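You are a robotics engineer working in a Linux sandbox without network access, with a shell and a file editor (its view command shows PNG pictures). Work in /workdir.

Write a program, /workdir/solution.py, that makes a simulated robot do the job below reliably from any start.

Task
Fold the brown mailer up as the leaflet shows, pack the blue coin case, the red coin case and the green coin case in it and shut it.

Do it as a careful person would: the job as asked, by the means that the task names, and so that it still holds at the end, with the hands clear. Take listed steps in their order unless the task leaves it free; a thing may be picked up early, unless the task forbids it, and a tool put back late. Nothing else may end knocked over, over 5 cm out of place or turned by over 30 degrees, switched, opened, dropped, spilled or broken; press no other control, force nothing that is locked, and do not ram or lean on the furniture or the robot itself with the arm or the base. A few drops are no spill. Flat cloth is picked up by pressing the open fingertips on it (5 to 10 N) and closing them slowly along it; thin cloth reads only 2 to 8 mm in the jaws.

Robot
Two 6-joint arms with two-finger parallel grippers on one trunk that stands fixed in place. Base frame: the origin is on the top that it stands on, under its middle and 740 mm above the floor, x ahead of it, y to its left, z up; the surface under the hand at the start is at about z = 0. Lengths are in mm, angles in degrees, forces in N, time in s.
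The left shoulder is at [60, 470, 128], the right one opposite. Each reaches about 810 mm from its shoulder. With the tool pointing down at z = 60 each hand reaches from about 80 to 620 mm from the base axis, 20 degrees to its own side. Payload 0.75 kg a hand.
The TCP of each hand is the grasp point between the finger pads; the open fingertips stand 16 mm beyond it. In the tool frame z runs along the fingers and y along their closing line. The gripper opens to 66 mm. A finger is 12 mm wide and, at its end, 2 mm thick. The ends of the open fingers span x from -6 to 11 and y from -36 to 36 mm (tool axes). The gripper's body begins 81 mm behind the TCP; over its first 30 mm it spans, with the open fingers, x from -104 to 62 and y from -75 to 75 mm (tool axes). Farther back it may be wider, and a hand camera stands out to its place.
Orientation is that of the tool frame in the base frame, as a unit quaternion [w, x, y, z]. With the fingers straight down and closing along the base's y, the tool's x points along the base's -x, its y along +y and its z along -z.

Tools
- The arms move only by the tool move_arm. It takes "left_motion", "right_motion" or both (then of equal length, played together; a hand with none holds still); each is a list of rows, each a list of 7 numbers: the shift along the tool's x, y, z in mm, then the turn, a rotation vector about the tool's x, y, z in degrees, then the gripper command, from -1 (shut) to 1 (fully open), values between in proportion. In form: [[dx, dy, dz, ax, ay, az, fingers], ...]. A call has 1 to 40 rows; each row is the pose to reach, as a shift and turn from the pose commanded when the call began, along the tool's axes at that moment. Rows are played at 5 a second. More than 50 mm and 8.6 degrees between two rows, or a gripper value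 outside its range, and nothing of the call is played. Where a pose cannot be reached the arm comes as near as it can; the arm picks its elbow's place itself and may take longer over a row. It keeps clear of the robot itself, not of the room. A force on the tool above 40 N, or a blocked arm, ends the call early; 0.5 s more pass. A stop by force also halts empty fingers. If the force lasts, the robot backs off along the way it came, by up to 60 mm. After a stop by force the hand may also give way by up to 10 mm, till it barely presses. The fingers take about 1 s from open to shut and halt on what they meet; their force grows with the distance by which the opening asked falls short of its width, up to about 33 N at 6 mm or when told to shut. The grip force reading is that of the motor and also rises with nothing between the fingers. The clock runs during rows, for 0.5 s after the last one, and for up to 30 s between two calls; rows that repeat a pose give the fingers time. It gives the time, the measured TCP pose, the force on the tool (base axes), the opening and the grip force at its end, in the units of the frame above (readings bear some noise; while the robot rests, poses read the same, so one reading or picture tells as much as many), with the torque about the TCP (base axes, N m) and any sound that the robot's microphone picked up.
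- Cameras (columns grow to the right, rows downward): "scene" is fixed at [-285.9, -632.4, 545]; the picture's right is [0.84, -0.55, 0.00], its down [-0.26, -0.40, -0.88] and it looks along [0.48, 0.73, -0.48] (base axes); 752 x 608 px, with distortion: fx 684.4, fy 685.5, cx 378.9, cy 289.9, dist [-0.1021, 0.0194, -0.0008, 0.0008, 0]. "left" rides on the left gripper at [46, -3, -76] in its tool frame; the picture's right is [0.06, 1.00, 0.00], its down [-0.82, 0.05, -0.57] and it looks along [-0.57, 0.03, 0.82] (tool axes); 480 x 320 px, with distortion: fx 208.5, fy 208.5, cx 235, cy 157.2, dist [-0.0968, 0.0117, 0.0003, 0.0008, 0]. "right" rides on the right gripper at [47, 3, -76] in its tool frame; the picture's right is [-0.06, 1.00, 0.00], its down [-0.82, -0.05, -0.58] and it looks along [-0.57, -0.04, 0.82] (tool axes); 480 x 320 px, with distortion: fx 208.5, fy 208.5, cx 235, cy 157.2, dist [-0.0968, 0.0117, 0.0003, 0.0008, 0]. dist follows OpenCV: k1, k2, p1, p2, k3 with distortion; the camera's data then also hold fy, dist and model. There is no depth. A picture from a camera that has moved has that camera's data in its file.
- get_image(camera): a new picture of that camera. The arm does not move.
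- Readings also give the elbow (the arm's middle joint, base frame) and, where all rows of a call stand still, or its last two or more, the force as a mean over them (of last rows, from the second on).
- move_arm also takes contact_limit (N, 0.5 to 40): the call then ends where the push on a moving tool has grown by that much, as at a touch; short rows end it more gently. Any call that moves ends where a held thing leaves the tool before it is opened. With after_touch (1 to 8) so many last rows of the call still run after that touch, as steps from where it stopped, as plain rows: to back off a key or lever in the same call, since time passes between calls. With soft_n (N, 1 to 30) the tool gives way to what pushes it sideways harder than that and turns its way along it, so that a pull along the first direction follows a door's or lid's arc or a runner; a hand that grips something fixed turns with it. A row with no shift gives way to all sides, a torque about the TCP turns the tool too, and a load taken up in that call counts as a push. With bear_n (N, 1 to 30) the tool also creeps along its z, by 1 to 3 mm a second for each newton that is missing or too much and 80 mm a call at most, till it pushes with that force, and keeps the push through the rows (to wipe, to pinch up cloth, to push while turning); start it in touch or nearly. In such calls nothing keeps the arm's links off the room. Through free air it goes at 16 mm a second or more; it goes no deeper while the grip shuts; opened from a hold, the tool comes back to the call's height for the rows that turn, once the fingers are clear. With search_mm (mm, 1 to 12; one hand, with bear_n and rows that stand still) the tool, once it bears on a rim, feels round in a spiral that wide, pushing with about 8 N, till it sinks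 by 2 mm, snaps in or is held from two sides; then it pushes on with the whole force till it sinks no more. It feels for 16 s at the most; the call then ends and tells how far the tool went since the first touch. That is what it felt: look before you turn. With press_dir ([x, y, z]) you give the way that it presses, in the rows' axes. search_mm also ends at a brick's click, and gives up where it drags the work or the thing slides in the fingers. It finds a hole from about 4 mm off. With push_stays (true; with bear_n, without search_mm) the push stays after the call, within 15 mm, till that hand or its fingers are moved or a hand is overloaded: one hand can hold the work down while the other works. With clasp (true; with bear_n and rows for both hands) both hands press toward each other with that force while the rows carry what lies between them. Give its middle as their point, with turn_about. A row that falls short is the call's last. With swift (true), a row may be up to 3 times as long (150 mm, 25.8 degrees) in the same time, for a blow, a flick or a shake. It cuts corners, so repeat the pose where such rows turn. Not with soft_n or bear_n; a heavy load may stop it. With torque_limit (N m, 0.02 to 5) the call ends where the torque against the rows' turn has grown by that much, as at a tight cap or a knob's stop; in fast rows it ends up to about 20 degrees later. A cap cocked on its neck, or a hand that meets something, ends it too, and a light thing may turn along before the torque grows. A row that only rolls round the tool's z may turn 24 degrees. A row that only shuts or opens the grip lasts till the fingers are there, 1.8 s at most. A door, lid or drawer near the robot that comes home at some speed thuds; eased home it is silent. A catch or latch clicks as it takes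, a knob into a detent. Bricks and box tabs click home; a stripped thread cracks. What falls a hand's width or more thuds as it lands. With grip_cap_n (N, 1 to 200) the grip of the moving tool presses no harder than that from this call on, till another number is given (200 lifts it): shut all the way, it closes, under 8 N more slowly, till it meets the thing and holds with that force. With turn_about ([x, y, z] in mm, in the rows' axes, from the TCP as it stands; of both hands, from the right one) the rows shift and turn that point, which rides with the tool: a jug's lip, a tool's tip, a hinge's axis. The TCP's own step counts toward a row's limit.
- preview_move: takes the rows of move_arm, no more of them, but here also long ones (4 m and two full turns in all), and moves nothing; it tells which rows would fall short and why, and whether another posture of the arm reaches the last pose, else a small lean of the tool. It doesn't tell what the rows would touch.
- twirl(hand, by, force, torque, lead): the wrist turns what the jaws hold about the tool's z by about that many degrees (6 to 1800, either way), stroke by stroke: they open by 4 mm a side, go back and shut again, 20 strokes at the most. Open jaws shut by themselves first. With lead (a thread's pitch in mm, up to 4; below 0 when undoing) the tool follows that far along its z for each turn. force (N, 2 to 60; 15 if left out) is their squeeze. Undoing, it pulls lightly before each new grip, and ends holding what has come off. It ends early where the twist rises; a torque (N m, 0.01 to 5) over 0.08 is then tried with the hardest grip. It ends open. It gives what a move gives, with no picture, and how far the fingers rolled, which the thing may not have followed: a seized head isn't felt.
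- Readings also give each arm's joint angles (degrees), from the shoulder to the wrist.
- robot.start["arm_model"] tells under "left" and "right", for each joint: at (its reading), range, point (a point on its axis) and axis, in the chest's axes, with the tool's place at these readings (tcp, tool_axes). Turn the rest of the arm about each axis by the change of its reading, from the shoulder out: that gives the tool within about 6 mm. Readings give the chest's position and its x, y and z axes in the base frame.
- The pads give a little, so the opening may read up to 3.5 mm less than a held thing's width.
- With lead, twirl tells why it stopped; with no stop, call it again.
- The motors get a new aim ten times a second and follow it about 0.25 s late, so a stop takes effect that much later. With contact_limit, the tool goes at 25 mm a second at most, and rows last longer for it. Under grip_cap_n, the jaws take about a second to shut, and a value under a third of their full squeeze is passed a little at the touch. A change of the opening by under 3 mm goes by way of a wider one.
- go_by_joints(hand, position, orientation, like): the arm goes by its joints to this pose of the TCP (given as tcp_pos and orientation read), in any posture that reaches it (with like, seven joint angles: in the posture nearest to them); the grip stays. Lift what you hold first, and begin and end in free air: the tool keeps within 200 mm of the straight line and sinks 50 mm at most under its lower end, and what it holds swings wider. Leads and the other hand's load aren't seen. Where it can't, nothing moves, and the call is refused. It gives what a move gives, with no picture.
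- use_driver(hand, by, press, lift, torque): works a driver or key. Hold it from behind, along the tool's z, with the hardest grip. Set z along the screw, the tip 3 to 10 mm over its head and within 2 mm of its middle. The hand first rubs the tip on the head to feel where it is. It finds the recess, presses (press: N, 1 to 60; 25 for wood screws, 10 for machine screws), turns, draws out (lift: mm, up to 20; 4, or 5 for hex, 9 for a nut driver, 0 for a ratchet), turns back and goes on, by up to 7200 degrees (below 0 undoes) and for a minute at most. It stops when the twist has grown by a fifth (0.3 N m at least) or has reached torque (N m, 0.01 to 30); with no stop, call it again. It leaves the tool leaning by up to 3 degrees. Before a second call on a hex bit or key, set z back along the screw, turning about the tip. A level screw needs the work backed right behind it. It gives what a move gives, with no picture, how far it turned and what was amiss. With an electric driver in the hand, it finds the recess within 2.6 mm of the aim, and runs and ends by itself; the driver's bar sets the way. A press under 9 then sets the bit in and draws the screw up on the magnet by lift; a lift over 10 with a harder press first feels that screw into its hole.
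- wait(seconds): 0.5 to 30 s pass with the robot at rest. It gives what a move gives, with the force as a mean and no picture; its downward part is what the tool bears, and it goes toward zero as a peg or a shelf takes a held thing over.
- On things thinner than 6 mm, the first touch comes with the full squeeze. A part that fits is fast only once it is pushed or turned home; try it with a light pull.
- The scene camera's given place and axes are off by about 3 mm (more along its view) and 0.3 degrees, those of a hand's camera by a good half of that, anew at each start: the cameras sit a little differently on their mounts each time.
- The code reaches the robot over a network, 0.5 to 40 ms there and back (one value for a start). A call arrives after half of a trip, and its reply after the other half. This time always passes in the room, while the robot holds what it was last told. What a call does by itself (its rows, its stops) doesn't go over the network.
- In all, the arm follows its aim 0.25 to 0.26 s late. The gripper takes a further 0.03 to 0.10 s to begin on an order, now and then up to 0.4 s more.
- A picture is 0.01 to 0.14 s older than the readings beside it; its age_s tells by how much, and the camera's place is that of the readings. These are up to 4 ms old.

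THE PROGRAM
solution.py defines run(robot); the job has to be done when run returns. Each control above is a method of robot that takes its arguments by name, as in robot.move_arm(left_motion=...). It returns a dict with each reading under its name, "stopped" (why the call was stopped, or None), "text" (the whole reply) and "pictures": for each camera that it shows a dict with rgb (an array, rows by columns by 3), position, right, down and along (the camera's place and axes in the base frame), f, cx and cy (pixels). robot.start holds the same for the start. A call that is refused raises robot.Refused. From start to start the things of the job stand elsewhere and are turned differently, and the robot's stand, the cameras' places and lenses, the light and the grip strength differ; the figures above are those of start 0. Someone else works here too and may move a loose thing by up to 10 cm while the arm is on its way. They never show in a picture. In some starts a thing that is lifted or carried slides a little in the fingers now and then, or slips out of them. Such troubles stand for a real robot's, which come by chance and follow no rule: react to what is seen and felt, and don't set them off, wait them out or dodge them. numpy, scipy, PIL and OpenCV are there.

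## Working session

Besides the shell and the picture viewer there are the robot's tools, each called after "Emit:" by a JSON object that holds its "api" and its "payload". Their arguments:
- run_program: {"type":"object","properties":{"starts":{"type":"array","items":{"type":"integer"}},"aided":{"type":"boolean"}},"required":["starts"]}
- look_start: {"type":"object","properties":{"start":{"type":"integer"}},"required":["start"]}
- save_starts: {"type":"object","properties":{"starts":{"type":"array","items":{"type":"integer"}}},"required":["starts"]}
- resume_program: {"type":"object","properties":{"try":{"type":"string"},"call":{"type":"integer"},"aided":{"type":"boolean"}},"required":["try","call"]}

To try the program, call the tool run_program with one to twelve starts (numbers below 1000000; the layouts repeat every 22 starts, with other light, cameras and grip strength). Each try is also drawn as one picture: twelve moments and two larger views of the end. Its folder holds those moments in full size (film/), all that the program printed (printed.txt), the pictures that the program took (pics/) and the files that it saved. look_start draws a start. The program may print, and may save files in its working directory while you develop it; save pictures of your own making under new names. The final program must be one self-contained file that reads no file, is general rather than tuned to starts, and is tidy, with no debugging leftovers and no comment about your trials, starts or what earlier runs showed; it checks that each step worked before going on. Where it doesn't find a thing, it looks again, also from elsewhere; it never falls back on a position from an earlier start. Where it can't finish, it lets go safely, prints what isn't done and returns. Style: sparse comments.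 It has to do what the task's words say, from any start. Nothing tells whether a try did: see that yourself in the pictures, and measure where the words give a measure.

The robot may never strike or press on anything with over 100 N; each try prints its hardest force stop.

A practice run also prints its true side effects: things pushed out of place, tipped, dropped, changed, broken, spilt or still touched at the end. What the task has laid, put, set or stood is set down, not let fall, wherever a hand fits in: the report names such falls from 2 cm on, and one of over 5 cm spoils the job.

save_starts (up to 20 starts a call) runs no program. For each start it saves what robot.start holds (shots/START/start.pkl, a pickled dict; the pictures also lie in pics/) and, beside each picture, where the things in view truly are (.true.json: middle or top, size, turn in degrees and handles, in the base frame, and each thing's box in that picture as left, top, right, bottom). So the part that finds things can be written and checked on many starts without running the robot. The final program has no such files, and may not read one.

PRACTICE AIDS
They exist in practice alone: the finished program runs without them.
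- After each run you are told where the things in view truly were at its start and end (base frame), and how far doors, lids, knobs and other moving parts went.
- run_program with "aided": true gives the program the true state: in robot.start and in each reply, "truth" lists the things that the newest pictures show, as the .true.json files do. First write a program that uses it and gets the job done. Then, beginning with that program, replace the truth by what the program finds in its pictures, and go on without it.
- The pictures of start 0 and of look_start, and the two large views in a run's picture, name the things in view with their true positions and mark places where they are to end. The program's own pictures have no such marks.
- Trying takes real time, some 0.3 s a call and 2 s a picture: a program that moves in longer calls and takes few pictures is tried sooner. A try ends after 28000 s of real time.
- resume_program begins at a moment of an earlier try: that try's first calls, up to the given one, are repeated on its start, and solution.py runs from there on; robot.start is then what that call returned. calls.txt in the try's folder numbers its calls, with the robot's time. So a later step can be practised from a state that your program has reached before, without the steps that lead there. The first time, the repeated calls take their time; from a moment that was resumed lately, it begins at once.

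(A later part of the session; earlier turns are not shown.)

```bash
cd /workdir && wc -l src/*.py && cat mk.py && cat src/job.py
```

```text
   167 src/arm.py
   167 src/arm_old.py
    46 src/box.py
    34 src/cam.py
   102 src/dev.py
    42 src/e1.py
    32 src/e2.py
    19 src/e3.py
    29 src/e4.py
    36 src/e5.py
    15 src/e6.py
    33 src/e7.py
    19 src/e8.py
   295 src/eye.py
    70 src/find.py
   856 src/job.py
   195 src/job_pry.py
    77 src/kin.py
     6 src/par.py
    13 src/paths.py
  2253 total
#!/usr/bin/env python3
"""mk.py [snap=RUN/STEP[:AS]] [until=STEP] [out=FILE]"""
import sys,pickle,py_compile,time
a=dict(x.split('=') for x in sys.argv[1:])
parts=a.get('parts','kin,cam,box,par,eye,find,arm,job,dev').split(',')
src=''.join(open(f'/workdir/src/{p}.py').read() for p in parts)
S=None
if 'snap' in a:
    run,step=a['snap'].split('/'); step,_,name=step.partition(':')
    import glob; d=glob.glob(f'/workdir/runs/{run}*')[0]
    S=pickle.load(open(f'{d}/snap_{step}.pkl','rb')); S=(name or S[0],S[1],S[2]); print('resume',d.split('/')[-1],'call',S[1])
src+=f'\nSNAP = {S!r}\nUNTIL = {a.get("until")!r}\nNOTES = {a.get("notes",1)}\nFAULTS = {[f.replace("_"," ") for f in a.get("faults","").split(",") if f]!r}\nTROUBLES = {a.get("troubles",6)}\n'
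out=a.get('out','/workdir/solution.py'); open(out,'w').write(src); py_compile.compile(out,doraise=True); print(time.strftime('%T'))

def knots(x, table):
    table = np.array(table, float)
    return [np.interp(x, table[:, 0], column) for column in table[:, 1:].T]

def span(a, b, step): return np.linspace(a, b, int(np.ceil(abs(b - a) / step)) + 1)

def spot(x, y, z, cam, lu, lv, gap=66): return np.array([x, y, z, cam, lu, lv, gap, 0, 0, 0], float)

def raised(x, by): return np.r_[x[:2], x[2] + by, x[3:]]

def backed(x, by): return np.r_[x[:3] - held(*x[3:6])[:, 2] * by, x[3:]]

def opened(x, gap): return np.r_[x[:6], gap, x[7:]]

def loaded(x, force): return np.r_[x[:7], force]

def reaching(arm, x, slack=22):
    """Leans a pose toward the arm's shoulder as far as its reach requires."""
    x, home = x.copy(), SHOULDER[arm.hand]
    way = unit((home - x[:3])[:2])
    while np.linalg.norm(backed(x, HAND + 16)[:3] - home) > UPPER + FORE - slack and np.hypot(*x[4:6]) < 50:
        x[4:6] += way
    return x

def by_finger(x, way):
    """Moves a pose so that the inner edge of the finger that lies toward this way comes to its point."""
    y = held(*x[3:6])[:, 1]
    return np.r_[x[:3] - y * np.sign(y @ way) * x[6] / 2, x[3:]]

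def squared(x, way):
    """Rolls a pose until its closing line lies square to this way."""
    R = held(*x[3:6])
    return x + np.eye(len(x))[3] * np.degrees(np.arctan(-(R[:, 1] @ way) / (R[:, 0] @ way)))

PARK = {'left': spot(40, 265, 250, 60, -5, -5), 'right': spot(240, -110, 150, -60, 0, -15)}
# Where the box stands for each stage: inward from the table's edge, y, and its bearing.
STATIONS = {'back wall': (122, 197, 21), 'right back ear': (217, 193, 39), 'right wall': (211, 171, 49), 'left wall': (178, 154, 64),
            'packing': (213, 128, 61), 'wings': (291, 150, 3), 'lid': (267, 127, -20)}

class Job:
    def __init__(self, robot):
        self.robot, self.rig, self.tracker = robot, Rig(robot), Tracker()
        self.left, self.right = self.rig.left, self.rig.right
        self.tracker.x[PLACE] = 90, 200, 0
        self.table_edge, self.creases, self.least = None, {}, 0
        self.inside, self.case_route, self.clicks_due = {}, [], 0

    @property
    def place(self): return self.tracker.x[PLACE]

    @property
    def angles(self): return self.tracker.angles(self.tracker.x)

    def at(self, u, v, z, cam, lu=0, lv=0, gap=0, side=1, place=None):
        """A pose given in the box's frame; on side -1 it is mirrored to the box's right."""
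        x, y, yaw = self.place if place is None else place
        B = rz(yaw)
        return np.r_[B @ [u, side * v, z] + [x, y, 0], side * cam + yaw, B[:2, :2] @ [lu, side * lv], gap, 0, 0, 0]

    def way(self, u, v, z=0): return rz(self.place[2]) @ [u, v, z]

    def on(self, name, point, angles):
        """Where a point of a panel, given on the flat blank, is at these angles."""
        R, t = fold({**self.angles, **angles})[name]
        return R @ point + t

    # Looking

    def shoot(self, name): return Shot(name, self.robot.get_image(camera=name)['pictures'][name], self.rig.last)

    def view(self, name):
        for hand in HANDS: self.tracker.expect(PLAY[hand], 0, PLAY_SPREAD)
        shot = self.shoot(name)
        return shot, self.tracker.placed(shot)

    def expect(self, spread, angles):
        for name, value in angles.items(): self.tracker.expect(ANGLE[name], value, spread)

    def loosen(self, moved):
        T = self.tracker
        T.doubt(PLACE, [moved, moved, moved / 2])
        T.expect(LEVEL, 0, [.7, .5, .5])
        for index in ANGLE.values(): T.doubt(index, .3 if abs(T.x[index]) < 3 else 1.2)
        for hand in HANDS: T.expect(PLAY[hand], 0, PLAY_SPREAD)

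    def look(self, *arms, moved=1.5, guesses=([],)):
        """Updates the box's state from these hands' cameras, and from all cameras where they do not show it."""
        T, before = self.tracker, self.place
        self.loosen(moved)
        shots = [self.shoot(arm.hand) for arm in arms]
        found = T.accept(T.best(shots, guesses)) or T.accept(T.best(shots, [*guesses, *self.guesses()]))
        if not found:
            self.robot.say('      weak', T.quality)  # dev
            shots += [self.shoot(name) for name in (*HANDS, 'scene') if all(shot.name != name for shot in shots)]
            found = any(T.accept(T.best([shot], guesses)) for shot in shots[len(arms):]) or T.locate(shots, 110, 30, guesses)
        for arm in self.left, self.right: arm.calibrate(T.x[ZERO[arm.hand]])
        self.log(found)  # dev
        if not found: raise Stuck('the mailer is out of sight')
        if np.hypot(*(self.place - before)[:2]) > 15 + 4 * moved: raise Stuck('the mailer has shifted')
        return shots[0]

    def find_box(self):
        L, T = self.left, self.tracker
        x, y, yaw = self.place
        for dx, dy, *rest in (0, 40, 250, 90, 0, -20), (40, 20, 260, 30, -18, 0), (60, -100, 260, 90, 0, -5):
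            L.travel(reaching(L, spot(x + dx, min(y + dy, 260), *rest)))
            self.loosen(0)
            T.x[PLACE] = *L.aim[:2] - [0, 40], yaw
            shot = self.shoot('left')
            if T.locate([shot], 130, 60, self.guesses()):
                self.log(True)  # dev
                return shot
        T.x[PLACE] = x, y, yaw
        raise Stuck('the mailer was not found')

    def begin(self, least, creases):
        """Notes the angles at which these creases should come to rest. Tells whether the first is still short of the least."""
        self.least, self.creases = least, creases
        return self.angles[next(iter(creases))] < least

    def guesses(self):
        """The creases in hand may be folded, sprung halfway back or flat."""
        if not self.creases: return [[]]
        halfway = {name: (.15 if name[0] == 'inner' else .5) * angle for name, angle in self.creases.items()}
        return [[(ANGLE[name], angles.get(name, 0), spread) for name in self.creases] for angles, spread in ((self.creases, 6), (halfway, 16), ({}, 6))]

    def check(self, *arms):
        self.look(*arms, guesses=self.guesses())
        if self.begin(self.least, self.creases): raise Stuck('the crease is not folded far enough')

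    # Holding and moving the box

    def rest(self, seconds): self.rig.read(self.robot.wait(seconds=seconds))

    def hold(self, arm, pose, *via, force=20.):
        arm.travel(*via, raised(pose, 5))
        arm.press(pose[2], force)

    def let_go(self, arm):
        if arm.bearing: arm.follow([arm.unload()], step=6)

    def pinch(self, arm, pose, least, most):
        arm.follow([opened(pose, 0)] * 2)
        if not least < arm.gap < most: raise Stuck(f'the {arm.hand} hand did not get hold')

    def station(self, name): return np.add(STATIONS[name], [self.table_edge, 0, 0])

    def astray(self, name, by=30):
        off = self.station(name) - self.place
        return np.hypot(*off[:2]) + 2 * abs(off[2]) > by

    def carry(self, arm, name, force=10, bow=0):
        """Carries the box that this hand has pinched to a station, and holds it down there."""
        start, goal, hand = self.place, self.station(name), arm.aim.copy()
        def carried(t):
            place = start + (goal - start) * t + [0, bow * np.sin(np.pi * t), 0]
            B = rz(place[2] - start[2])[:2, :2]
            return spot(*place[:2] + B @ (hand[:2] - start[:2]), hand[2] + 2, hand[3] + place[2] - start[2], *B @ hand[4:6], 0)
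        if self.astray(name, 15):
            arm.follow([carried(t) for t in np.linspace(0, 1, 9)], step=10, turn=4)
            self.tracker.x[PLACE] = goal
            self.tracker.doubt(PLACE, [2.5, 2.5, 1])
        arm.follow([loaded(np.r_[arm.aim[:2], hand[2], arm.aim[3:]], [0, 0, -force])])

    def take_side(self, arm, *via):
        """Pinches the finished side wall on this hand's side and holds the box down by it."""
        if arm.bearing: return
        u, lean, z = (-8, -36, 37) if arm is self.left else (-13, -21, 28)
        def pose(): return self.at(u, 89.9, z, 0, lean, 0, 36, SIDE[arm.hand])
        arm.travel(*via, backed(pose(), 52))
        self.look(arm)
        arm.follow([pose()], step=14)
        self.pinch(arm, arm.aim, 5, 13)
        arm.follow([loaded(np.r_[arm.aim[:2], arm.pose[2], arm.aim[3:]], [0, 0, -10])])
        self.look(arm, moved=2)

    def let_wall_go(self, arm):
        if not arm.bearing: return
        arm.follow([loaded(arm.aim, [0, 0, 0]), loaded(opened(arm.aim, 34), [0, 0, 0])])
        arm.travel(backed(arm.aim, 55))

    # The flat blank

    def survey(self):
        """Finds the blank and the table's edge; the views of the blank also calibrate the arms."""
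        L, R = self.left, self.right
        R.swing(PARK['right'])
        L.swing(spot(90, 240, 250, 90, 0, -20))
        shots = [self.find_box()]
        L.travel(spot(130, 200, 200, 10, -18, 5))
        shots.append(self.look(L, moved=.5))
        L.travel(spot(230, 330, 260, 60, 0, 0))
        R.travel(spot(230, -60, 200, 10, -10, -15), spot(200, 110, 170, 10, -12, -28))
        shots.append(self.look(R, moved=.5))
        R.travel(spot(220, 60, 190, -60, 0, -20), spot(170, 110, 170, -160, 20, -25))
        self.look(R, moved=.5)
        R.travel(spot(240, -110, 150, -150, 5, -25))
        self.table_edge = table_edge(self.tracker, shots)
        self.robot.say('      edge', self.table_edge, self.tracker.x[ZERO['left']], self.tracker.x[ZERO['right']])  # dev

    def free_of_cloth(self):
        """Where the cloth lies on the tuck, holds it down and draws the blank out from under it."""
        L, R = self.left, self.right
        L.travel(spot(self.place[0] + 35, 200, 220, 165, 12, 0))
        cam = self.tracker.placed(self.look(L))
        rim = np.array([(255, -84), (272, -77), *[(279, v) for v in range(-60, 61, 10)], (272, 77), (255, 84)])
        red = sample(cam, coloured(cam.rgb, 'red'), np.array([[self.at(u, v, 2, 0)[:3] for u, v in rim]]))[0] > .5
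        if red.any():
            v = min(np.clip(rim[red, 1].mean(), -45, 45), max(-75, 240 - self.at(286, 0, 0, 0)[1]))
            cloth = self.at(286, v, 2, 180, -3, 0, 66)
            grip = reaching(R, spot(self.place[0] + 85, min(self.place[1] - 15, 210), CARD, -95, -8, -15, 0))
            self.hold(L, cloth, raised(cloth, 130), raised(cloth, 35), force=8)
            self.hold(R, grip, backed(grip, 110) - [40, 90, *[0] * 8], backed(grip, 60), force=26)
            start, move = R.pose[:2], np.array([self.table_edge + 80 - self.place[0], np.clip(195 - self.place[1], 0, 25)])
            for _ in range(3):
                rest = start + move - R.pose[:2]
                if rest[0] > -8: break
                R.follow([reaching(R, np.r_[R.moved(*rest)[:4], 5, R.aim[5:]])], step=19)
            R.follow([np.r_[R.pose[:2], R.aim[2:]]])
            self.tracker.x[:2] += .7 * (R.pose[:2] - start)
            L.follow([L.moved(dx=45)], step=12)
            self.let_go(L)
            L.travel(L.moved(dz=90))
        self.push_cloth_back()
        if R.bearing:
            self.let_go(R)
            R.travel(backed(R.aim, 50), spot(240, -110, 150, -150, 5, -25))
            self.find_box()
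            if self.place[0] > self.table_edge + 155: raise Stuck('the blank is still under the cloth')

    def push_cloth_back(self):
        """Pushes back any part of the cloth that reaches into the room that the folding needs."""
        L, limit = self.left, self.table_edge + 420
        grid = plane(np.arange(250, limit + 12, 3.), np.arange(20, 380, 3.), 3)
        for _ in range(5):
            L.travel(spot(305, 200, 200, 180, 5, 0))
            _, cam = self.view('left')
            red = grid[cv2.erode(np.uint8(sample(cam, coloured(cam.rgb, 'red'), grid) > .5), np.ones((5, 5))) > 0]
            self.robot.say(f'[{self.robot.n}]   cloth', len(red), red[np.argmin(red[:, 0])] if len(red) else '')  # dev
            if not len(red) or red[:, 0].min() > limit: return
            nearest = red[np.argmin(red[:, 0])]
            x, y, _ = red[np.linalg.norm(red - nearest, axis=1) < 22].mean(0)
            press = reaching(L, spot(x, y, 2, 90, -3, -10, 0))
            self.hold(L, press, raised(press, 50), force=8)
            L.follow([reaching(L, L.moved(dx=limit + 42 - x))], step=12)
            self.let_go(L)
            L.travel(L.moved(dz=60))

    def lay_out(self):
        """Slides the blank till its front wall juts over the table's edge. Gives where along it a finger can get under."""
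        L = self.left
        def hook(): return 27 * np.sign(self.place[2] - 8)
        def off(): return np.array([self.table_edge - 26 - self.at(-112, hook(), 0, 0)[0], 205 + max(self.place[2], 0) - self.place[1]])
        def press(z, gap): return self.at(20, np.clip(225 - self.place[1], -45, 10), z, 0, -8, 8, gap)
        L.travel(self.at(130, 0, 150, 70, -15, 0, 66), press(110, 66))
        self.look(L, moved=6)
        if (np.abs(off()) < [6, 10]).all(): return hook()
        self.hold(L, press(CARD, 0), force=14)
        for _ in range(6):
            move, start = off(), L.pose[:2]
            if (np.abs(move) < [5, 10]).all():
                self.let_go(L)
                return hook()
            way = unit(move)
            force = [0, 0, 7 * way @ unit(start - SHOULDER['left'][:2]) - 20]  # Sliding away from the shoulder adds to the push.
            L.follow([loaded(L.aim, force), loaded(L.moved(*move * 1.15 + 3 * way), force)], step=16)
            self.tracker.x[:2] += L.pose[:2] - start
            self.look(L, moved=3 + .08 * np.linalg.norm(move))
        raise Stuck('the blank did not slide to the edge of the table')

    # Front and back wall

    @staticmethod
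    def edge_poses(pose):
        """pose makes a hand's pose from the way out of a crease, the height, the outward lean and the opening.
        Gives the way out, and the pose that puts the outer finger's tip at a distance and angle from the crease."""
< truncated lines 313-593 >
...p=5)
        else:
            arm.travel(above)
            arm.follow([pose(84.9, 32, 0, 20)])
            self.pinch(arm, pose(84.9, 32, 0, 10), 5, 13)
        arm.follow([shut(-9, 6)] * 3)
        self.note('squeezed', arm)  # dev
        for more in 2, 4, 6, 8:
            if self.rig.clicks >= self.clicks_due: break
            arm.follow([shut(3, 4)], turn=3)
            arm.follow([shut(-12 - min(more, 6 - 2 * side), 8 + more)], turn=3)
        self.note('rocked', arm)  # dev
        if self.rig.clicks < self.clicks_due: raise Stuck('the tabs did not click in')
        arm.follow([loaded(opened(arm.aim, 24), [0, 0, 0])] * 2)
        arm.follow([astride])
        arm.travel(above)
        self.expect(2, {('back ear', side): 90, ('front ear', side): 90})
        self.check(arm)

    def right_wall(self):
        self.hold_for_right_side()
        self.side_wall(self.right, self.left, -10, -12, 44)

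    def left_wall(self):
        self.hold_for_left_side()
        self.side_wall(self.left, self.right, -12, -10, 0)
        self.left.travel(self.at(-10, 130, 130, 0, -8, 0, 34), PARK['left'])

    # Packing

    def to_packing(self):
        L, R = self.left, self.right
        if R.bearing or self.astray('packing'):
            self.take_side(R)
            self.carry(R, 'packing')
            self.let_wall_go(R)
            self.look(R, L)
            R.travel(spot(235, -40, 110, 20, -14, -5))

    def look_inside(self, sought):
        """Notes for each coin case in the box the points of the floor plan that it covers."""
        R, inside = self.right, {}
        plan = plane(np.arange(-46, 47, 2.), np.arange(-78, 79, 2.), CARD + CASE_HEIGHT)
        beside = self.at(-15, -110, 100, -12, -15, 0, 66)
        via = [beside if R.aim[2] > 60 else np.r_[R.aim[:2], 80, R.aim[3:]]]
        for v in 5, -30:
            R.travel(*via, self.at(0, v, 84, 0, -15, 0, 66))
            cam, via = self.tracker.placed(self.look(R)), []
            grid = plan @ rz(self.place[2]).T + [*self.place[:2], 0]
            card = np.median(sample(cam, cam.rgb, grid)[np.abs(plan[..., 1]) > 62], 0)
            for colour, tint in CARD_TINT.items():
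                points = plan[sample(cam, coloured(cam.rgb / card * card[0] * tint, colour), grid) > .5][:, :2]
                if len(points) > 50: inside[colour] = points
            self.robot.say('      inside', {c: len(p) for c, p in inside.items()})  # dev
            if sought in inside: break
        self.inside = inside
        R.travel(beside)

    def seek_case(self, colour):
        R = self.right
        for view in spot(290, -130, 130, 10, 5, 0), spot(290, -260, 130, -10, 5, 0), spot(200, -200, 200, 0, -5, -5), spot(300, 0, 150, 0, 0, -15):
            R.travel(view)
            place = find_case([CaseView(*self.view(name)) for name in ('right', 'scene')], colour, TRAY)
            self.log_case(colour, place)  # dev
            if place is not None: return place
        raise Stuck(f'the {colour} coin case was not found')

    @staticmethod
    def case_grip(colour, place):
        """The grip across a case that keeps the hand clear of the pole at the origin and of its own shoulder."""
        x, y, yaw = place
        home = SHOULDER['right'][:2]
        azimuth = np.degrees(np.arctan2(y - home[1], x - home[0]))
        def room(pose):
            body = np.array([[a, b, c] for a, c in ((62, -90), (-110, -108), (-110, -160), (0, -96)) for b in np.linspace(-62, 62, 5)])
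            at = (body @ held(*pose[3:6]).T + pose[:3])[:, :2]
            return min(np.hypot(*at.T).min() - 23, np.hypot(*(at - home).T).min() - 125, 45)
        options = []
        for turn in range(0, 360, 90 if CASES[colour][0] == CASES[colour][1] else 180):
            along = (yaw + turn - azimuth) % 360 - 360
            cam = azimuth + np.clip(along, -345, -15)
            pose = spot(x, y, TRAY + 3, cam, *(-15 * cs(cam)))
            options.append((room(pose) - abs(cam - 60) / 30 - 2 * abs(cam - azimuth - along), pose))
        return max(options, key=lambda o: o[0])[1]

    def pick(self, colour):
        """Takes hold of a coin case. Gives the way from there to the side of the box."""
        R = self.right
        def rolled(start, end, z, gap): return [spot(225, -110, z, cam, *(-15 * cs(cam)), gap) for cam in span(*np.clip([start, end], -275, 45), 25)]
        place = self.seek_case(colour)
        grip = self.case_grip(colour, place)
        R.travel(*rolled(R.aim[3], grip[3], 100, 66), raised(grip, 70))
        edges, tint, place = CaseView(*self.view('right')).fit(colour, TRAY, place[:2], place[2:], 14)
        self.log_case(colour, place, edges, tint)  # dev
        grip = self.case_grip(colour, place)
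        if edges < .6 or tint < -.05 or abs(grip[3] - R.aim[3]) > 40: raise Stuck(f'the {colour} coin case is not where it was')
        R.follow([raised(grip, 25), grip], step=14)
        width = CASES[colour][1]
        self.pinch(R, grip, width - 5, width + 3)
        return [R.aim, R.moved(dz=33), *rolled(grip[3], 35, 40, 0), self.at(-35, -150, 45, -15, -15, 4), self.at(-20, -130, 76, -10, -15, 3)]

    def pack(self, colour, v):
        R, self.creases = self.right, {}
        self.to_packing()
        if self.inside is None: self.look_inside(colour)
        if colour in self.inside: return
        covered = sum((np.abs(points - [0, v]) < np.array(CASES[colour]) / 2 - 4).all(1).sum() for points in self.inside.values())
        floor = CARD + CASE_HEIGHT * (covered > 30)
        self.case_route = self.pick(colour) + [self.at(0, v, 76, 0, -15, 0)]
        self.inside = None
        R.follow(self.case_route[1:], step=25, turn=8)
        self.note('over box')  # dev
        if R.gap < 35: raise Stuck(f'the {colour} coin case has slipped out')
        tip = R.pose
        edges, _, place = CaseView(*self.view('right')).fit(colour, tip[2] - 3, tip[:2], [self.place[2]], 20)
        slid = (place - tip[:3])[:2] @ self.way(1, 0)[:2] * (edges > .6)
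        self.robot.say('      slid', round(slid, 1), round(edges, 2), R.gap)  # dev
        down = self.at(2 - np.clip(slid, -12, 20), v, floor + 3, 0, -15, 0)
        R.follow([np.r_[down[:2], R.aim[2:]], raised(down, 5)], step=14)
        R.follow([down], step=3)
        R.follow([R.moved(gap=54)] * 2)
        self.look_inside(colour)
        if colour not in self.inside: raise Stuck(f'the {colour} coin case is not in the box')

    # The lid

    def wing(self, arm):
        side = SIDE[arm.hand]
        def pose(angle, r=40, off=None):
            lid, away, gap, lu, lv = knots(angle, [(0, 3, 5, 0, 15, 58), (45, 11, 4, 30, 8, 62), (90, 5, 1, 60, 0, 65), (125, 0, 0, 42, 0, 66), (160, 0, 0, 16, 0, 67), (168, 0, 0, 10, 0, 67)])
            tip = self.on(('wing', 1), [113.4 + 54, 82 + r, -(off or away)], {('wing', 1): angle, 'lid': self.angles['lid'] + lid})
            return by_finger(self.at(*tip, 90, lu, lv, gap, side), self.way(-1, 0))
        arm.travel(pose(0, 85, 16))
        self.look(arm)
        arm.follow([pose(0, 40, 16)] + [pose(a) for a in span(0, 90, 10)], step=10)
        self.note('wing 90', arm)  # dev
        arm.follow([pose(a) for a in span(90, 168, 10)], step=8)
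        self.rest(4)
        arm.follow([pose(a) for a in span(168, 105, 5)] + [backed(pose(105), 16)], step=4)
        arm.travel(backed(arm.aim, 60), self.at(-25, 110, 175, 118, -8, 12, 66, side))
        self.expect(3, {'lid': 7})
        self.check(arm)

    def left_wing(self):
        if not self.begin(80, {('wing', 1): 96}): return
        self.take_side(self.right)
        self.carry(self.right, 'wings')
        self.left.travel(self.at(-20, 140, 240, 75, 10, 5), self.at(70, 175, 190, 90, 15, 40))
        self.wing(self.left)

    def hold_left_wall(self):
        self.take_side(self.left, self.at(-20, 160, 150, 60, 0, 25, 36), self.at(-45, 110, 100, 10, -25, 0, 36))

    def right_wing(self):
        L, R = self.left, self.right
        if not self.begin(80, {('wing', -1): 96}): return
        self.hold_left_wall()
        self.let_wall_go(R)
        if self.astray('wings'): self.carry(L, 'wings')
        R.travel(self.at(-20, 170, 120, 45, -5, 30, 0, -1), self.at(50, 190, 130, 90, 12, 48, 0, -1))
        self.wing(R)

    def back_the_box(self):
        """Sets the right hand behind the back wall, so that the box cannot slide or tip while the lid is worked."""
        L, R = self.left, self.right
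        if R.aim[2] < 60: return
        R.travel(self.at(70, 200, 130, 130, 25, 40, 50, -1))
        if self.astray('lid'):
            self.hold_left_wall()
            self.carry(L, 'lid')
        R.travel(self.at(130, -110, 90, -180, 45, -20, 50))
        self.look(R)
        stop = squared(self.at(*self.on('back', [55.5 + 36, -14, -8], {}), -186, 47, -14, 50), self.way(1, 0))
        R.follow([stop + np.r_[self.way(25, 0, 8), np.zeros(7)], stop], step=12)
        if L.bearing:
            self.let_wall_go(L)
            L.travel(self.at(-70, 110, 170, 30, -25, 0, 40))

    def tuck(self):
        L = self.left
        if not self.begin(35, {'tuck': 54}): return
        self.back_the_box()
        def pose(angle, gap, r=20):
            lid = np.interp(angle, [50, 100], [self.angles['lid'], 3])
            tip = self.on('tuck', [221.1 + r, 0, 1.5], {'tuck': angle, 'lid': lid})
            return self.at(*tip, 90, 90 - self.angles['back'] - lid - angle, 4, gap)
        start = max(0, self.angles['tuck'] - 5)
        L.travel(self.at(-30, 40, 260, 90, -10, 4, 40), pose(start, 40, 75))
        self.look(L)
        L.follow([pose(start, 40)], step=12)
        self.pinch(L, L.aim, .7, 5)
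        L.follow([pose(a, 0) for a in span(start, 100, 10)], turn=6)
        self.rest(2)
        self.note('tuck held', L)  # dev
        L.follow([pose(a, 0) for a in span(100, 60, 10)], turn=6)
        L.follow([pose(60, 40), pose(60, 40), pose(60, 40, 80)], step=14)
        self.check(L)

    def lower_lid(self):
        """Draws the lid down by a fingertip on the tuck, which it bends in behind the front wall."""
        L, R = self.left, self.right
        def pose(k, more=0, off=1):
            back, lid, tuck, lean = knots(k, [(0, now['back'], 0, now['tuck'] + 2, 25), (1, 88, 25, 92, 10), (2, 89, 48, 112 + more / 2, -12),
                                              (3, 89, 60, 117 + more, -22), (4, 90, 72, 114 + more, -30), (5, 90, 82, 100 + more / 2, -33)])
            tip = self.on('tuck', [221.1 + 26, 0, -off], {'tuck': tuck, 'lid': max(lid, now['lid']), 'back': back})
            return by_finger(self.at(*tip, 90, min(lean, 32 - now['lid'] * .8), 4, 50), self.way(-1, 0))
        now = self.angles
        L.travel(self.at(-30, 0, 250, 90, -10, 4, 50), pose(0, off=25))
        self.look(L, R)
        now = self.angles
        L.follow([pose(k) for k in span(0, 3, .2)], step=7, turn=4)
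        self.expect(2, {'back': 89})
        self.expect(6, {'lid': max(59, now['lid']), 'tuck': 108})
        self.look(L, R)
        more = np.clip(110 - self.angles['tuck'], -3, 12)
        L.follow([pose(k, more) for k in span(3, 4, .2)], step=5, turn=4)
        self.note('entered', L)  # dev
        L.follow([pose(k, more) for k in span(4, 5, .2)], step=7, turn=4)
        self.note('lowered', L)  # dev

    def shut_lid(self):
        L, R = self.left, self.right
        if not self.begin(85, {'lid': 92, 'tuck': 90}): return
        self.back_the_box()
        def pose(total, lean, gap, force):
            tip = self.on('lid', [113.4 + 67, 0, 0], {'back': 88, 'lid': total - 88})
            return loaded(by_finger(self.at(*tip, 90, lean, 4, gap), self.way(1, 0)), [0, 0, -force])
        self.lower_lid()
        L.follow([pose(166, -20, 52, 1)], step=4, turn=3)
        L.follow([pose(169, -16, 66, 2), pose(180, -12, 66, 6)], step=4, turn=3)
        self.note('pressed', L)  # dev
        self.rest(6)
        L.follow([raised(L.unload(), 10)], step=4)
        L.travel(raised(L.aim, 70))
        R.travel(backed(R.aim, 50))
        self.rest(5)
        self.expect(3, {'back': 88, ('wing', 1): 95, ('wing', -1): 95})
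        self.check(L, R)

    # Trouble

    def put_case_back(self):
        R, route = self.right, self.case_route
        if R.aim[6] or R.gap < 35 or not route: return
        nearest = np.argmin([np.linalg.norm((x - R.aim)[:4]) for x in route])
        R.follow([np.r_[R.aim[:2], route[nearest][2], R.aim[3:]], *route[nearest::-1]], step=14)

    def back_off(self, arm):
        eased = spot(*arm.pose, min(max(arm.aim[6], arm.gap + 20), 66))
        arm.follow([eased] * 3)
        arm.follow([reaching(arm, backed(eased, 60))])

    def park(self, arm):
        park = PARK[arm.hand]
        if arm is self.left: arm.travel(np.r_[arm.aim[:2], park[2], arm.aim[3], park[4:]])
        else: arm.travel(np.r_[park[:3], np.clip(arm.aim[3], -270, 35), park[4:]])

    def withdraw(self):
        """Lets go of all that is held and takes both hands clear."""
        L, R = self.left, self.right
        for move in (self.put_case_back, lambda: self.back_off(R), lambda: self.back_off(L), lambda: self.park(R), lambda: R.swing(PARK['right']),
                     lambda: self.park(L), lambda: L.swing(PARK['left'])):
            try:
                move()
            except (Stuck, self.robot.Refused) as trouble:
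                print(f'While withdrawing, {trouble}.')
        self.case_route = []

    def attempt(self, step, tries=4):
        for again in range(tries):
            try:
                if again and self.table_edge is not None:
                    self.find_box()
                    self.left.travel(PARK['left'])
                step()
                return True
            except (Stuck, self.robot.Refused) as trouble:
                print(f'Letting go: {trouble}.')
                self.trouble(trouble)  # dev
                self.withdraw()
        return False

    def steps(self):
        return {'finding the mailer': self.survey, 'freeing it of the cloth': self.free_of_cloth,
                'front wall': self.front_wall, 'back wall': self.press_back,
                'right back ear': self.right_back_ear, 'upright back wall': self.straighten_back, 'right front ear': self.right_front_ear, 'right wall': self.right_wall,
                'left back ear': self.left_back_ear, 'left front ear': self.left_front_ear, 'left wall': self.left_wall,
                'blue coin case': lambda: self.pack('blue', 27), 'red coin case': lambda: self.pack('red', -27), 'green coin case': lambda: self.pack('green', 0),
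                'left wing': self.left_wing, 'right wing': self.right_wing, 'tuck': self.tuck, 'shutting the lid': self.shut_lid}

def run(robot):
    job = Job(robot)
    steps = job.steps()
    for name in list(steps):
        if not job.attempt(steps[name]):
            print('Not done:', ', '.join(steps))
            return
        del steps[name]
    print('The mailer is folded, packed and shut.')
```

```bash
cd /workdir && sed -n 305,600p src/job.py
```

```text
        self.check(L, R)
        self.let_go(R)
        R.travel(backed(R.aim, 50), spot(215, 20, 90, -150, 10, -32, 0))

    def to_back_station(self):
        L, front = self.left, self.angles['front']
        def grip(): return self.at(self.on('front', [-84, 0, 1.5], {})[0] + 2, 45, 30, 90, 0, 0, 34)
        L.travel(raised(grip(), 42))
        self.look(L)
        L.follow([grip()], step=14)
        self.pinch(L, L.aim, .7, 5)
        self.expect(2, {'front': 89})
        self.carry(L, 'back wall', 0, 22)
        self.look(L)
        self.expect(3, {'front': front})

    def crease_back(self):
        """Rocks the base up about the back crease, which leaves the lid standing off the table."""
        L, R = self.left, self.right
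        hold = (-160, 8, -41)
        self.hold(R, self.at(84, -58, CARD, *hold), self.at(90, -95, 45, *hold))
        hand, crease = L.aim.copy(), self.at(55.5, 0, 0, 0)[:3]
        def tilted(a): return np.r_[crease + rot(self.way(0, 1), a) @ (hand[:3] - crease), hand[3], hand[4:6] + self.way(.6 * a, 0)[:2], hand[6:]]
        L.follow([tilted(a) for a in span(0, 30, 4)], step=12)
        self.note('top', R)  # dev
        L.follow([tilted(a) for a in span(30, 8, 4)], step=14)
        self.let_go(R)
        R.travel(self.at(40, -165, 60, *hold))
        L.follow([tilted(a) for a in span(8, 0, 4)], step=14)
        self.expect(3, {'back': 7})

    def let_front_go(self):
        L = self.left
        L.follow([opened(L.aim, 25)])
        L.travel(raised(L.aim, 55))

    def hold_flap(self):
        """Holds the blank down by its right flap, which springs up from the table."""
        R, hold = self.right, (-180, 8, -36)
        if R.bearing: return
        pose = self.at(-5, -150, CARD, *hold)
        R.travel(self.at(10, -160, 55, *hold), raised(pose, 22))
        R.follow([pose], step=6)
        R.bear(CARD, 20)

    def back_wall(self):
        L, R = self.left, self.right
        if not self.begin(60, {'back': 80}): return
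        self.to_back_station()
        if self.angles['back'] < 12: self.crease_back()
        self.let_front_go()
        def pose(a, z, lean, gap): return self.at(55.5 + a, np.interp(a, [-150, 100], [0, -35]), z, 90, lean, np.interp(a, [-100, 200], [18, -6]), gap)
        _, arc = self.edge_poses(pose)
        def behind(a, r=None):
            reach, lean, gap = knots(a, [(30, 200, 38, 50), (70, 200, 30, 34), (90, 200, 25, 26), (150, 203, -10, 26)])
            return arc(r or reach, a, lean, gap)
        def rise(): return self.angles['back'] + .7 * self.angles['lid']
        up = max(0, rise() - 12)
        L.travel(*[self.at(0, 20, 250, 90, 0, 0, 30)] * bool(up), self.at(110, 20, 135 + 2.5 * up, 90, 0, 0, 30), arc(230, 20 + up, 25, 50))
        self.hold_flap()
        self.look(L, R, moved=3)
        if rise() < 4: raise Stuck('the lid did not rise off the table')
        L.follow([behind(12 + up, 230), behind(4 + up, 228), behind(4 + up, 203), behind(12 + up)], step=9)
        self.note('under', L)  # dev
        L.follow([behind(a) for a in span(12 + up, 45 + up, 5)], step=14)
        self.note('lid rising', L)  # dev
        L.follow([behind(a) for a in span(45 + up, 153, 5)], step=18)
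        self.rest(6)
        L.follow([behind(a) for a in span(153, 82, 5)], step=25)
        L.travel(L.moved(dz=40))
        self.expect(3, {'lid': 9, 'tuck': 1.5, ('back ear', 1): -2, ('back ear', -1): -2})
        self.check(L, R)

    def press_back(self):
        """Overbends the back crease from behind the lid, so that the wall stands upright."""
        L, R = self.left, self.right
        self.back_wall()
        self.begin(79, {'back': 87})
        if self.astray('back wall') and not R.bearing:
            self.to_back_station()
            self.let_front_go()
            L.travel(self.at(-30, 20, 250, 90, 0, 0, 0))
        self.hold_flap()
        def behind(angle, off=1, force=0.):
            c, s = cs(angle)
            x = self.at(*self.on('lid', [145, -15, -off], {'back': angle}), 90, max(136 - angle, -8), 0, 0)
            return loaded(x, force * self.way(-s, 0, c))
        L.travel(self.at(130, -15, 235, 90, 25, 0, 0), behind(self.angles['back'], 45))
        self.look(L, R)
        now = self.angles['back']
        L.follow([behind(now)] + [behind(a, force=2.5) for a in span(now + 10, 153, 6)], step=12)
        self.rest(6)
        self.note('back held', R)  # dev
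        L.follow([behind(a) for a in span(153, 80, 6)], step=14)
        L.travel(behind(80, 45), self.at(130, -15, 235, 90, 25, 0, 0))
        self.expect(3, {'front': 80, ('back ear', 1): -10, ('back ear', -1): -10})
        self.check(L, R)
        self.let_go(R)
        R.travel(self.at(10, -190, 60, -180, 8, -36), self.at(10, -190, 100, -180, 8, -36), spot(280, -20, 110, -150, 10, -32, 0))
        L.travel(self.at(100, 30, 250, 90, 10, 0, 34))

    # Ears and side walls

    def hold_front(self):
        L, R = self.left, self.right
        if L.bearing: return
        R.swing(self.at(60, 230, 110, 60, -5, 48, 0, -1, place=self.station('right back ear')))
        L.travel(self.at(-10, 50, 250, 90, 0, 0, 34), self.at(-70, 60, 170, 90, -10, 10, 34))
        L.swing(self.at(-62, 60, 130, -90, -6, 25, 50))
        self.look(L, moved=3)
        def pose(u): return self.at(u, 54, 30, -90, -1.5, 29, 50)
        L.travel(raised(pose(-62.5), 50))
        L.follow([pose(-62.5)], step=14)
        self.pinch(L, pose(-56.5), .7, 5)
        self.expect(2, {'front': 87})

    def hold_for_right_side(self):
        L, R = self.left, self.right
        if L.bearing and not self.astray('right wall', 20): return
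        self.hold_front()
        R.travel(self.at(0, 175, 80, 40, -15, 35, 30, -1, place=self.station('right back ear')))
        self.carry(L, 'right wall')
        self.look(R)

    def hold_for_left_side(self):
        L, R = self.left, self.right
        if R.bearing: return
        self.let_wall_go(L)
        L.travel(self.at(-40, 130, 110, -45, -15, 30, 34), self.at(-10, 190, 100, 0, -10, 35, 0))
        self.take_side(R)
        self.carry(R, 'left wall')

    def ear(self, arm, name, side, cams):
        back = name == 'back ear'
        leans = np.c_[(0, 90, 162), cams, [(-8, 53), (-25, 35), (-36, 9)] if back else [(-9, 38), (-16, 37), (6, 31)]]
        def pose(angle, r=38, off=5):
            tip = self.on((name, 1), [78 if back else -84, 89.8 + r, -off], {(name, 1): angle})
            return self.at(*tip, *knots(angle, leans), 0, side)
        start = max(self.angles[name, side] - 15, min(self.angles[name, side], -8))
        arm.travel(*[] if back else [self.at(-20, 165, 85, .7 * cams[0], -15, 30, 0, side)], pose(start, 85, 13))
        self.look(arm)
        arm.follow([pose(start, 38, 13)] + [pose(a) for a in span(start + 8, 162, 10)], step=11)
        self.rest(3)
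        self.note(name + ' held', arm)  # dev
        if back and side < 0: self.expect(7, {'back': self.angles['back'] - 10})
        arm.follow([pose(a) for a in span(162, 75, 10)], step=12)
        arm.travel(pose(60, 85), *[] if back else [self.at(-10, 200, 75, .8 * cams[0], -4, 45, 60, side)])
        self.check(arm)

    def right_back_ear(self):
        if not self.begin(65, {('back ear', -1): 88}): return
        self.hold_front()
        self.carry(self.left, 'right back ear')
        self.ear(self.right, 'back ear', -1, (60, 28, 2))

    def straighten_back(self):
        """Folding the first ear leans the back wall out; this stands it up again by that ear."""
        R = self.right
        self.begin(79, {'back': 84})
        self.hold_for_right_side()
        def pose(angle, gap):
            return self.at(*self.on(('back ear', 1), [55.5 + 26, 89.8 + 33, 1.5], {'back': angle, ('back ear', 1): 88}), 0, 17 - .55 * angle, 3, gap, -1)
        now = max(self.angles['back'], 65)
        if now > 85: return
        R.travel(reaching(R, backed(pose(now, 36), 45)))
        R.follow([pose(now, 36)], step=12)
        self.pinch(R, R.aim, .7, 5)
        R.follow([loaded(pose(a, 0), [0, 0, -4]) for a in span(now, 91, 4)], step=5, turn=4)
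        self.note('ear down', R)  # dev
        R.follow([pose(89, 30), pose(89, 30)])
        R.travel(backed(R.aim, 55))
        self.check(R)

    def right_front_ear(self):
        if not self.begin(65, {('front ear', -1): 88}): return
        self.hold_for_right_side()
        self.ear(self.right, 'front ear', -1, (55, 65, 75))

    def left_back_ear(self):
        if not self.begin(65, {('back ear', 1): 88}): return
        self.hold_for_left_side()
        self.left.travel(self.at(40, 205, 80, 4, -8, 48, 0))
        self.ear(self.left, 'back ear', 1, (4, 4, 5))

    def left_front_ear(self):
        if not self.begin(65, {('front ear', 1): 88}): return
        self.hold_for_left_side()
        self.ear(self.left, 'front ear', 1, (5, 0, -5))

    def roll_wall(self, arm, holder, u, lean, skew):
        """Raises a side flap and rolls it over the ears."""
        side = SIDE[arm.hand]
        outer, top, inner = ((name, side) for name in ('outer', 'top', 'inner'))
        now = [self.angles[name] for name in (outer, top, inner)]
        flat, begun = sum(now) < 25, min(sum(now), 145)
        stages = [(0, 0, 0, 0) if flat else (begun, *now), *[(90, 90, 0, 0)] * int(begun < 80), (160, 90, 55, 15), (200, 90, 80, 30), (270, 90, 90, 90)]
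        def pose(turn, lv, gap, finger=1, r=38, force=0., off=0):
            angles = dict(zip([('outer', 1), ('top', 1), ('inner', 1)], knots(turn, stages)))
            cam, lu = np.interp(turn, [0, 90], [skew, .4 * skew]), np.interp(turn, [0, 90, 168, 200, 260], [-4, lean, lean - 8, lean - 8, lean])
            x = self.at(*self.on(('inner', 1), [u, 158.2 + r, -off], angles), cam * (lv > 0), lu, lv, gap, side)
            c, s = cs(turn)
            return loaded(by_finger(x, finger * self.way(0, side)), force * self.way(0, -side * s * (finger > 0), c))
        def behind(turn, **where):
            lv, gap, force = knots(turn, [(4, 45, 60, 0), (45, 36, 50, 1), (90, 30, 30, 1.5), (110, 30, 30, 2.5), (168, 32, 28, 3)])
            return pose(turn, lv, gap, force=force, **where)
        def astride(turn):
            v = (pose(turn, 0, 0)[:3] - self.at(0, 0, 0, 0)[:3]) @ self.way(0, side)
            return pose(turn, 0, np.interp(turn, [187, 215, 245], [114, 102, 97]) - v, -1, force=3)
        def raise_flap():
            arm.travel(raised(pose(0, 45, 60, r=70), 45))
            self.look(arm)
            down, pivot, roll = holder.aim.copy(), self.at(0, -93, 0, 0, side=side)[:3], 5.5 * side
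            holder.follow([spot(*pivot + rot(self.way(1, 0), roll) @ (down[:3] - pivot) + [0, 0, 3], down[3], *down[4:6] + self.way(0, -roll)[:2], 0)], step=10, turn=2)
            arm.follow([raised(pose(0, 45, 60, r=70), 8)], step=12)
            arm.follow([raised(pose(0, 45, 60), 8)], step=10)
            holder.follow([down], step=10, turn=2)
            self.expect(3, {outer: 7, top: 4, inner: 3})
            self.look(arm, moved=2)
            arm.follow([behind(t) for t in span(6, 90, 6)], step=12)
            self.expect(3, {outer: 83, top: 7, inner: 6})
            self.look(arm, holder, guesses=([], [(ANGLE[outer], 5, 6)]))
            if self.angles[outer] < 60: raise Stuck('the flap did not come up')
            self.note('flap up')  # dev
        if now[1] + now[2] > 30:
            # A flap that has sprung back half rolled is pushed by the inner finger, while the outer one backs the wall.
            arm.travel(raised(pose(begun, 30, 52, -1, off=25), 50))
            arm.follow([pose(begun, 30, 52, -1, off=25)] + [pose(t, 30, 52, -1, 34, 2) for t in span(begun, 195, 10)], step=8)
            self.note('rolled', arm)  # dev
            arm.follow([astride(215), astride(225)], step=7, turn=4)
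        else:
            if flat:
                raise_flap()
            else:
                arm.travel(behind(begun, r=95, off=10))
                arm.follow([behind(begun, off=10)])
            arm.follow([behind(t) for t in span(90 if flat else begun, 168, 10)], step=8)
            self.note('rolled', arm)  # dev
            arm.follow([pose(168, 28, 0, force=3), pose(168, 0, 0, force=3), astride(170), astride(170)], step=8)
            self.note('astride', arm)  # dev
            arm.follow([astride(t) for t in span(170, 225, 8)], step=7)
        self.note('half down', arm)  # dev
        if np.linalg.norm(arm.miss) > 14: raise Stuck('the inner wall does not go down')

    def side_wall(self, arm, holder, u, lean, skew):
        """Rolls a side wall, then squeezes it and rocks the hand, which lifts the tabs over the floor and sinks them in their slots."""
        side = SIDE[arm.hand]
        def pose(v, z, lv, gap, down=0):
            return loaded(by_finger(self.at(u, v, z, 0, lean, lv, gap, side), self.way(0, -side)), [0, 0, -down])
        def shut(lv, down): return opened(pose(84.9, 24, lv, 10 + .6 * max(-lv, 0), down), 0)
        above, astride = self.at(u - 12, 89.9, 80, 0, lean, 0, 34, side), self.at(u, 89.9, 26, 0, lean, 0, 34, side)
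        if self.begin(80, {('outer', side): 90, ('top', side): 80, ('inner', side): 100}):
            self.clicks_due = self.rig.clicks + 2
            self.roll_wall(arm, holder, u, lean, skew)
            arm.follow([pose(66, 28, -6, 38), pose(75, 24.5, -9, 29), pose(84.9, 24, -9, 15.5, 3)], step=5)
        else:
            arm.travel(above)
            arm.follow([pose(84.9, 32, 0, 20)])
            self.pinch(arm, pose(84.9, 32, 0, 10), 5, 13)
        arm.follow([shut(-9, 6)] * 3)
        self.note('squeezed', arm)  # dev
        for more in 2, 4, 6, 8:
            if self.rig.clicks >= self.clicks_due: break
            arm.follow([shut(3, 4)], turn=3)
            arm.follow([shut(-12 - min(more, 6 - 2 * side), 8 + more)], turn=3)
        self.note('rocked', arm)  # dev
        if self.rig.clicks < self.clicks_due: raise Stuck('the tabs did not click in')
        arm.follow([loaded(opened(arm.aim, 24), [0, 0, 0])] * 2)
        arm.follow([astride])
        arm.travel(above)
        self.expect(2, {('back ear', side): 90, ('front ear', side): 90})
        self.check(arm)

    def right_wall(self):
        self.hold_for_right_side()
        self.side_wall(self.right, self.left, -10, -12, 44)

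    def left_wall(self):
        self.hold_for_left_side()
        self.side_wall(self.left, self.right, -12, -10, 0)
        self.left.travel(self.at(-10, 130, 130, 0, -8, 0, 34), PARK['left'])

    # Packing

    def to_packing(self):
        L, R = self.left, self.right
        if R.bearing or self.astray('packing'):
            self.take_side(R)
            self.carry(R, 'packing')
            self.let_wall_go(R)
            self.look(R, L)
            R.travel(spot(235, -40, 110, 20, -14, -5))

    def look_inside(self, sought):
        """Notes for each coin case in the box the points of the floor plan that it covers."""
        R, inside = self.right, {}
        plan = plane(np.arange(-46, 47, 2.), np.arange(-78, 79, 2.), CARD + CASE_HEIGHT)
```

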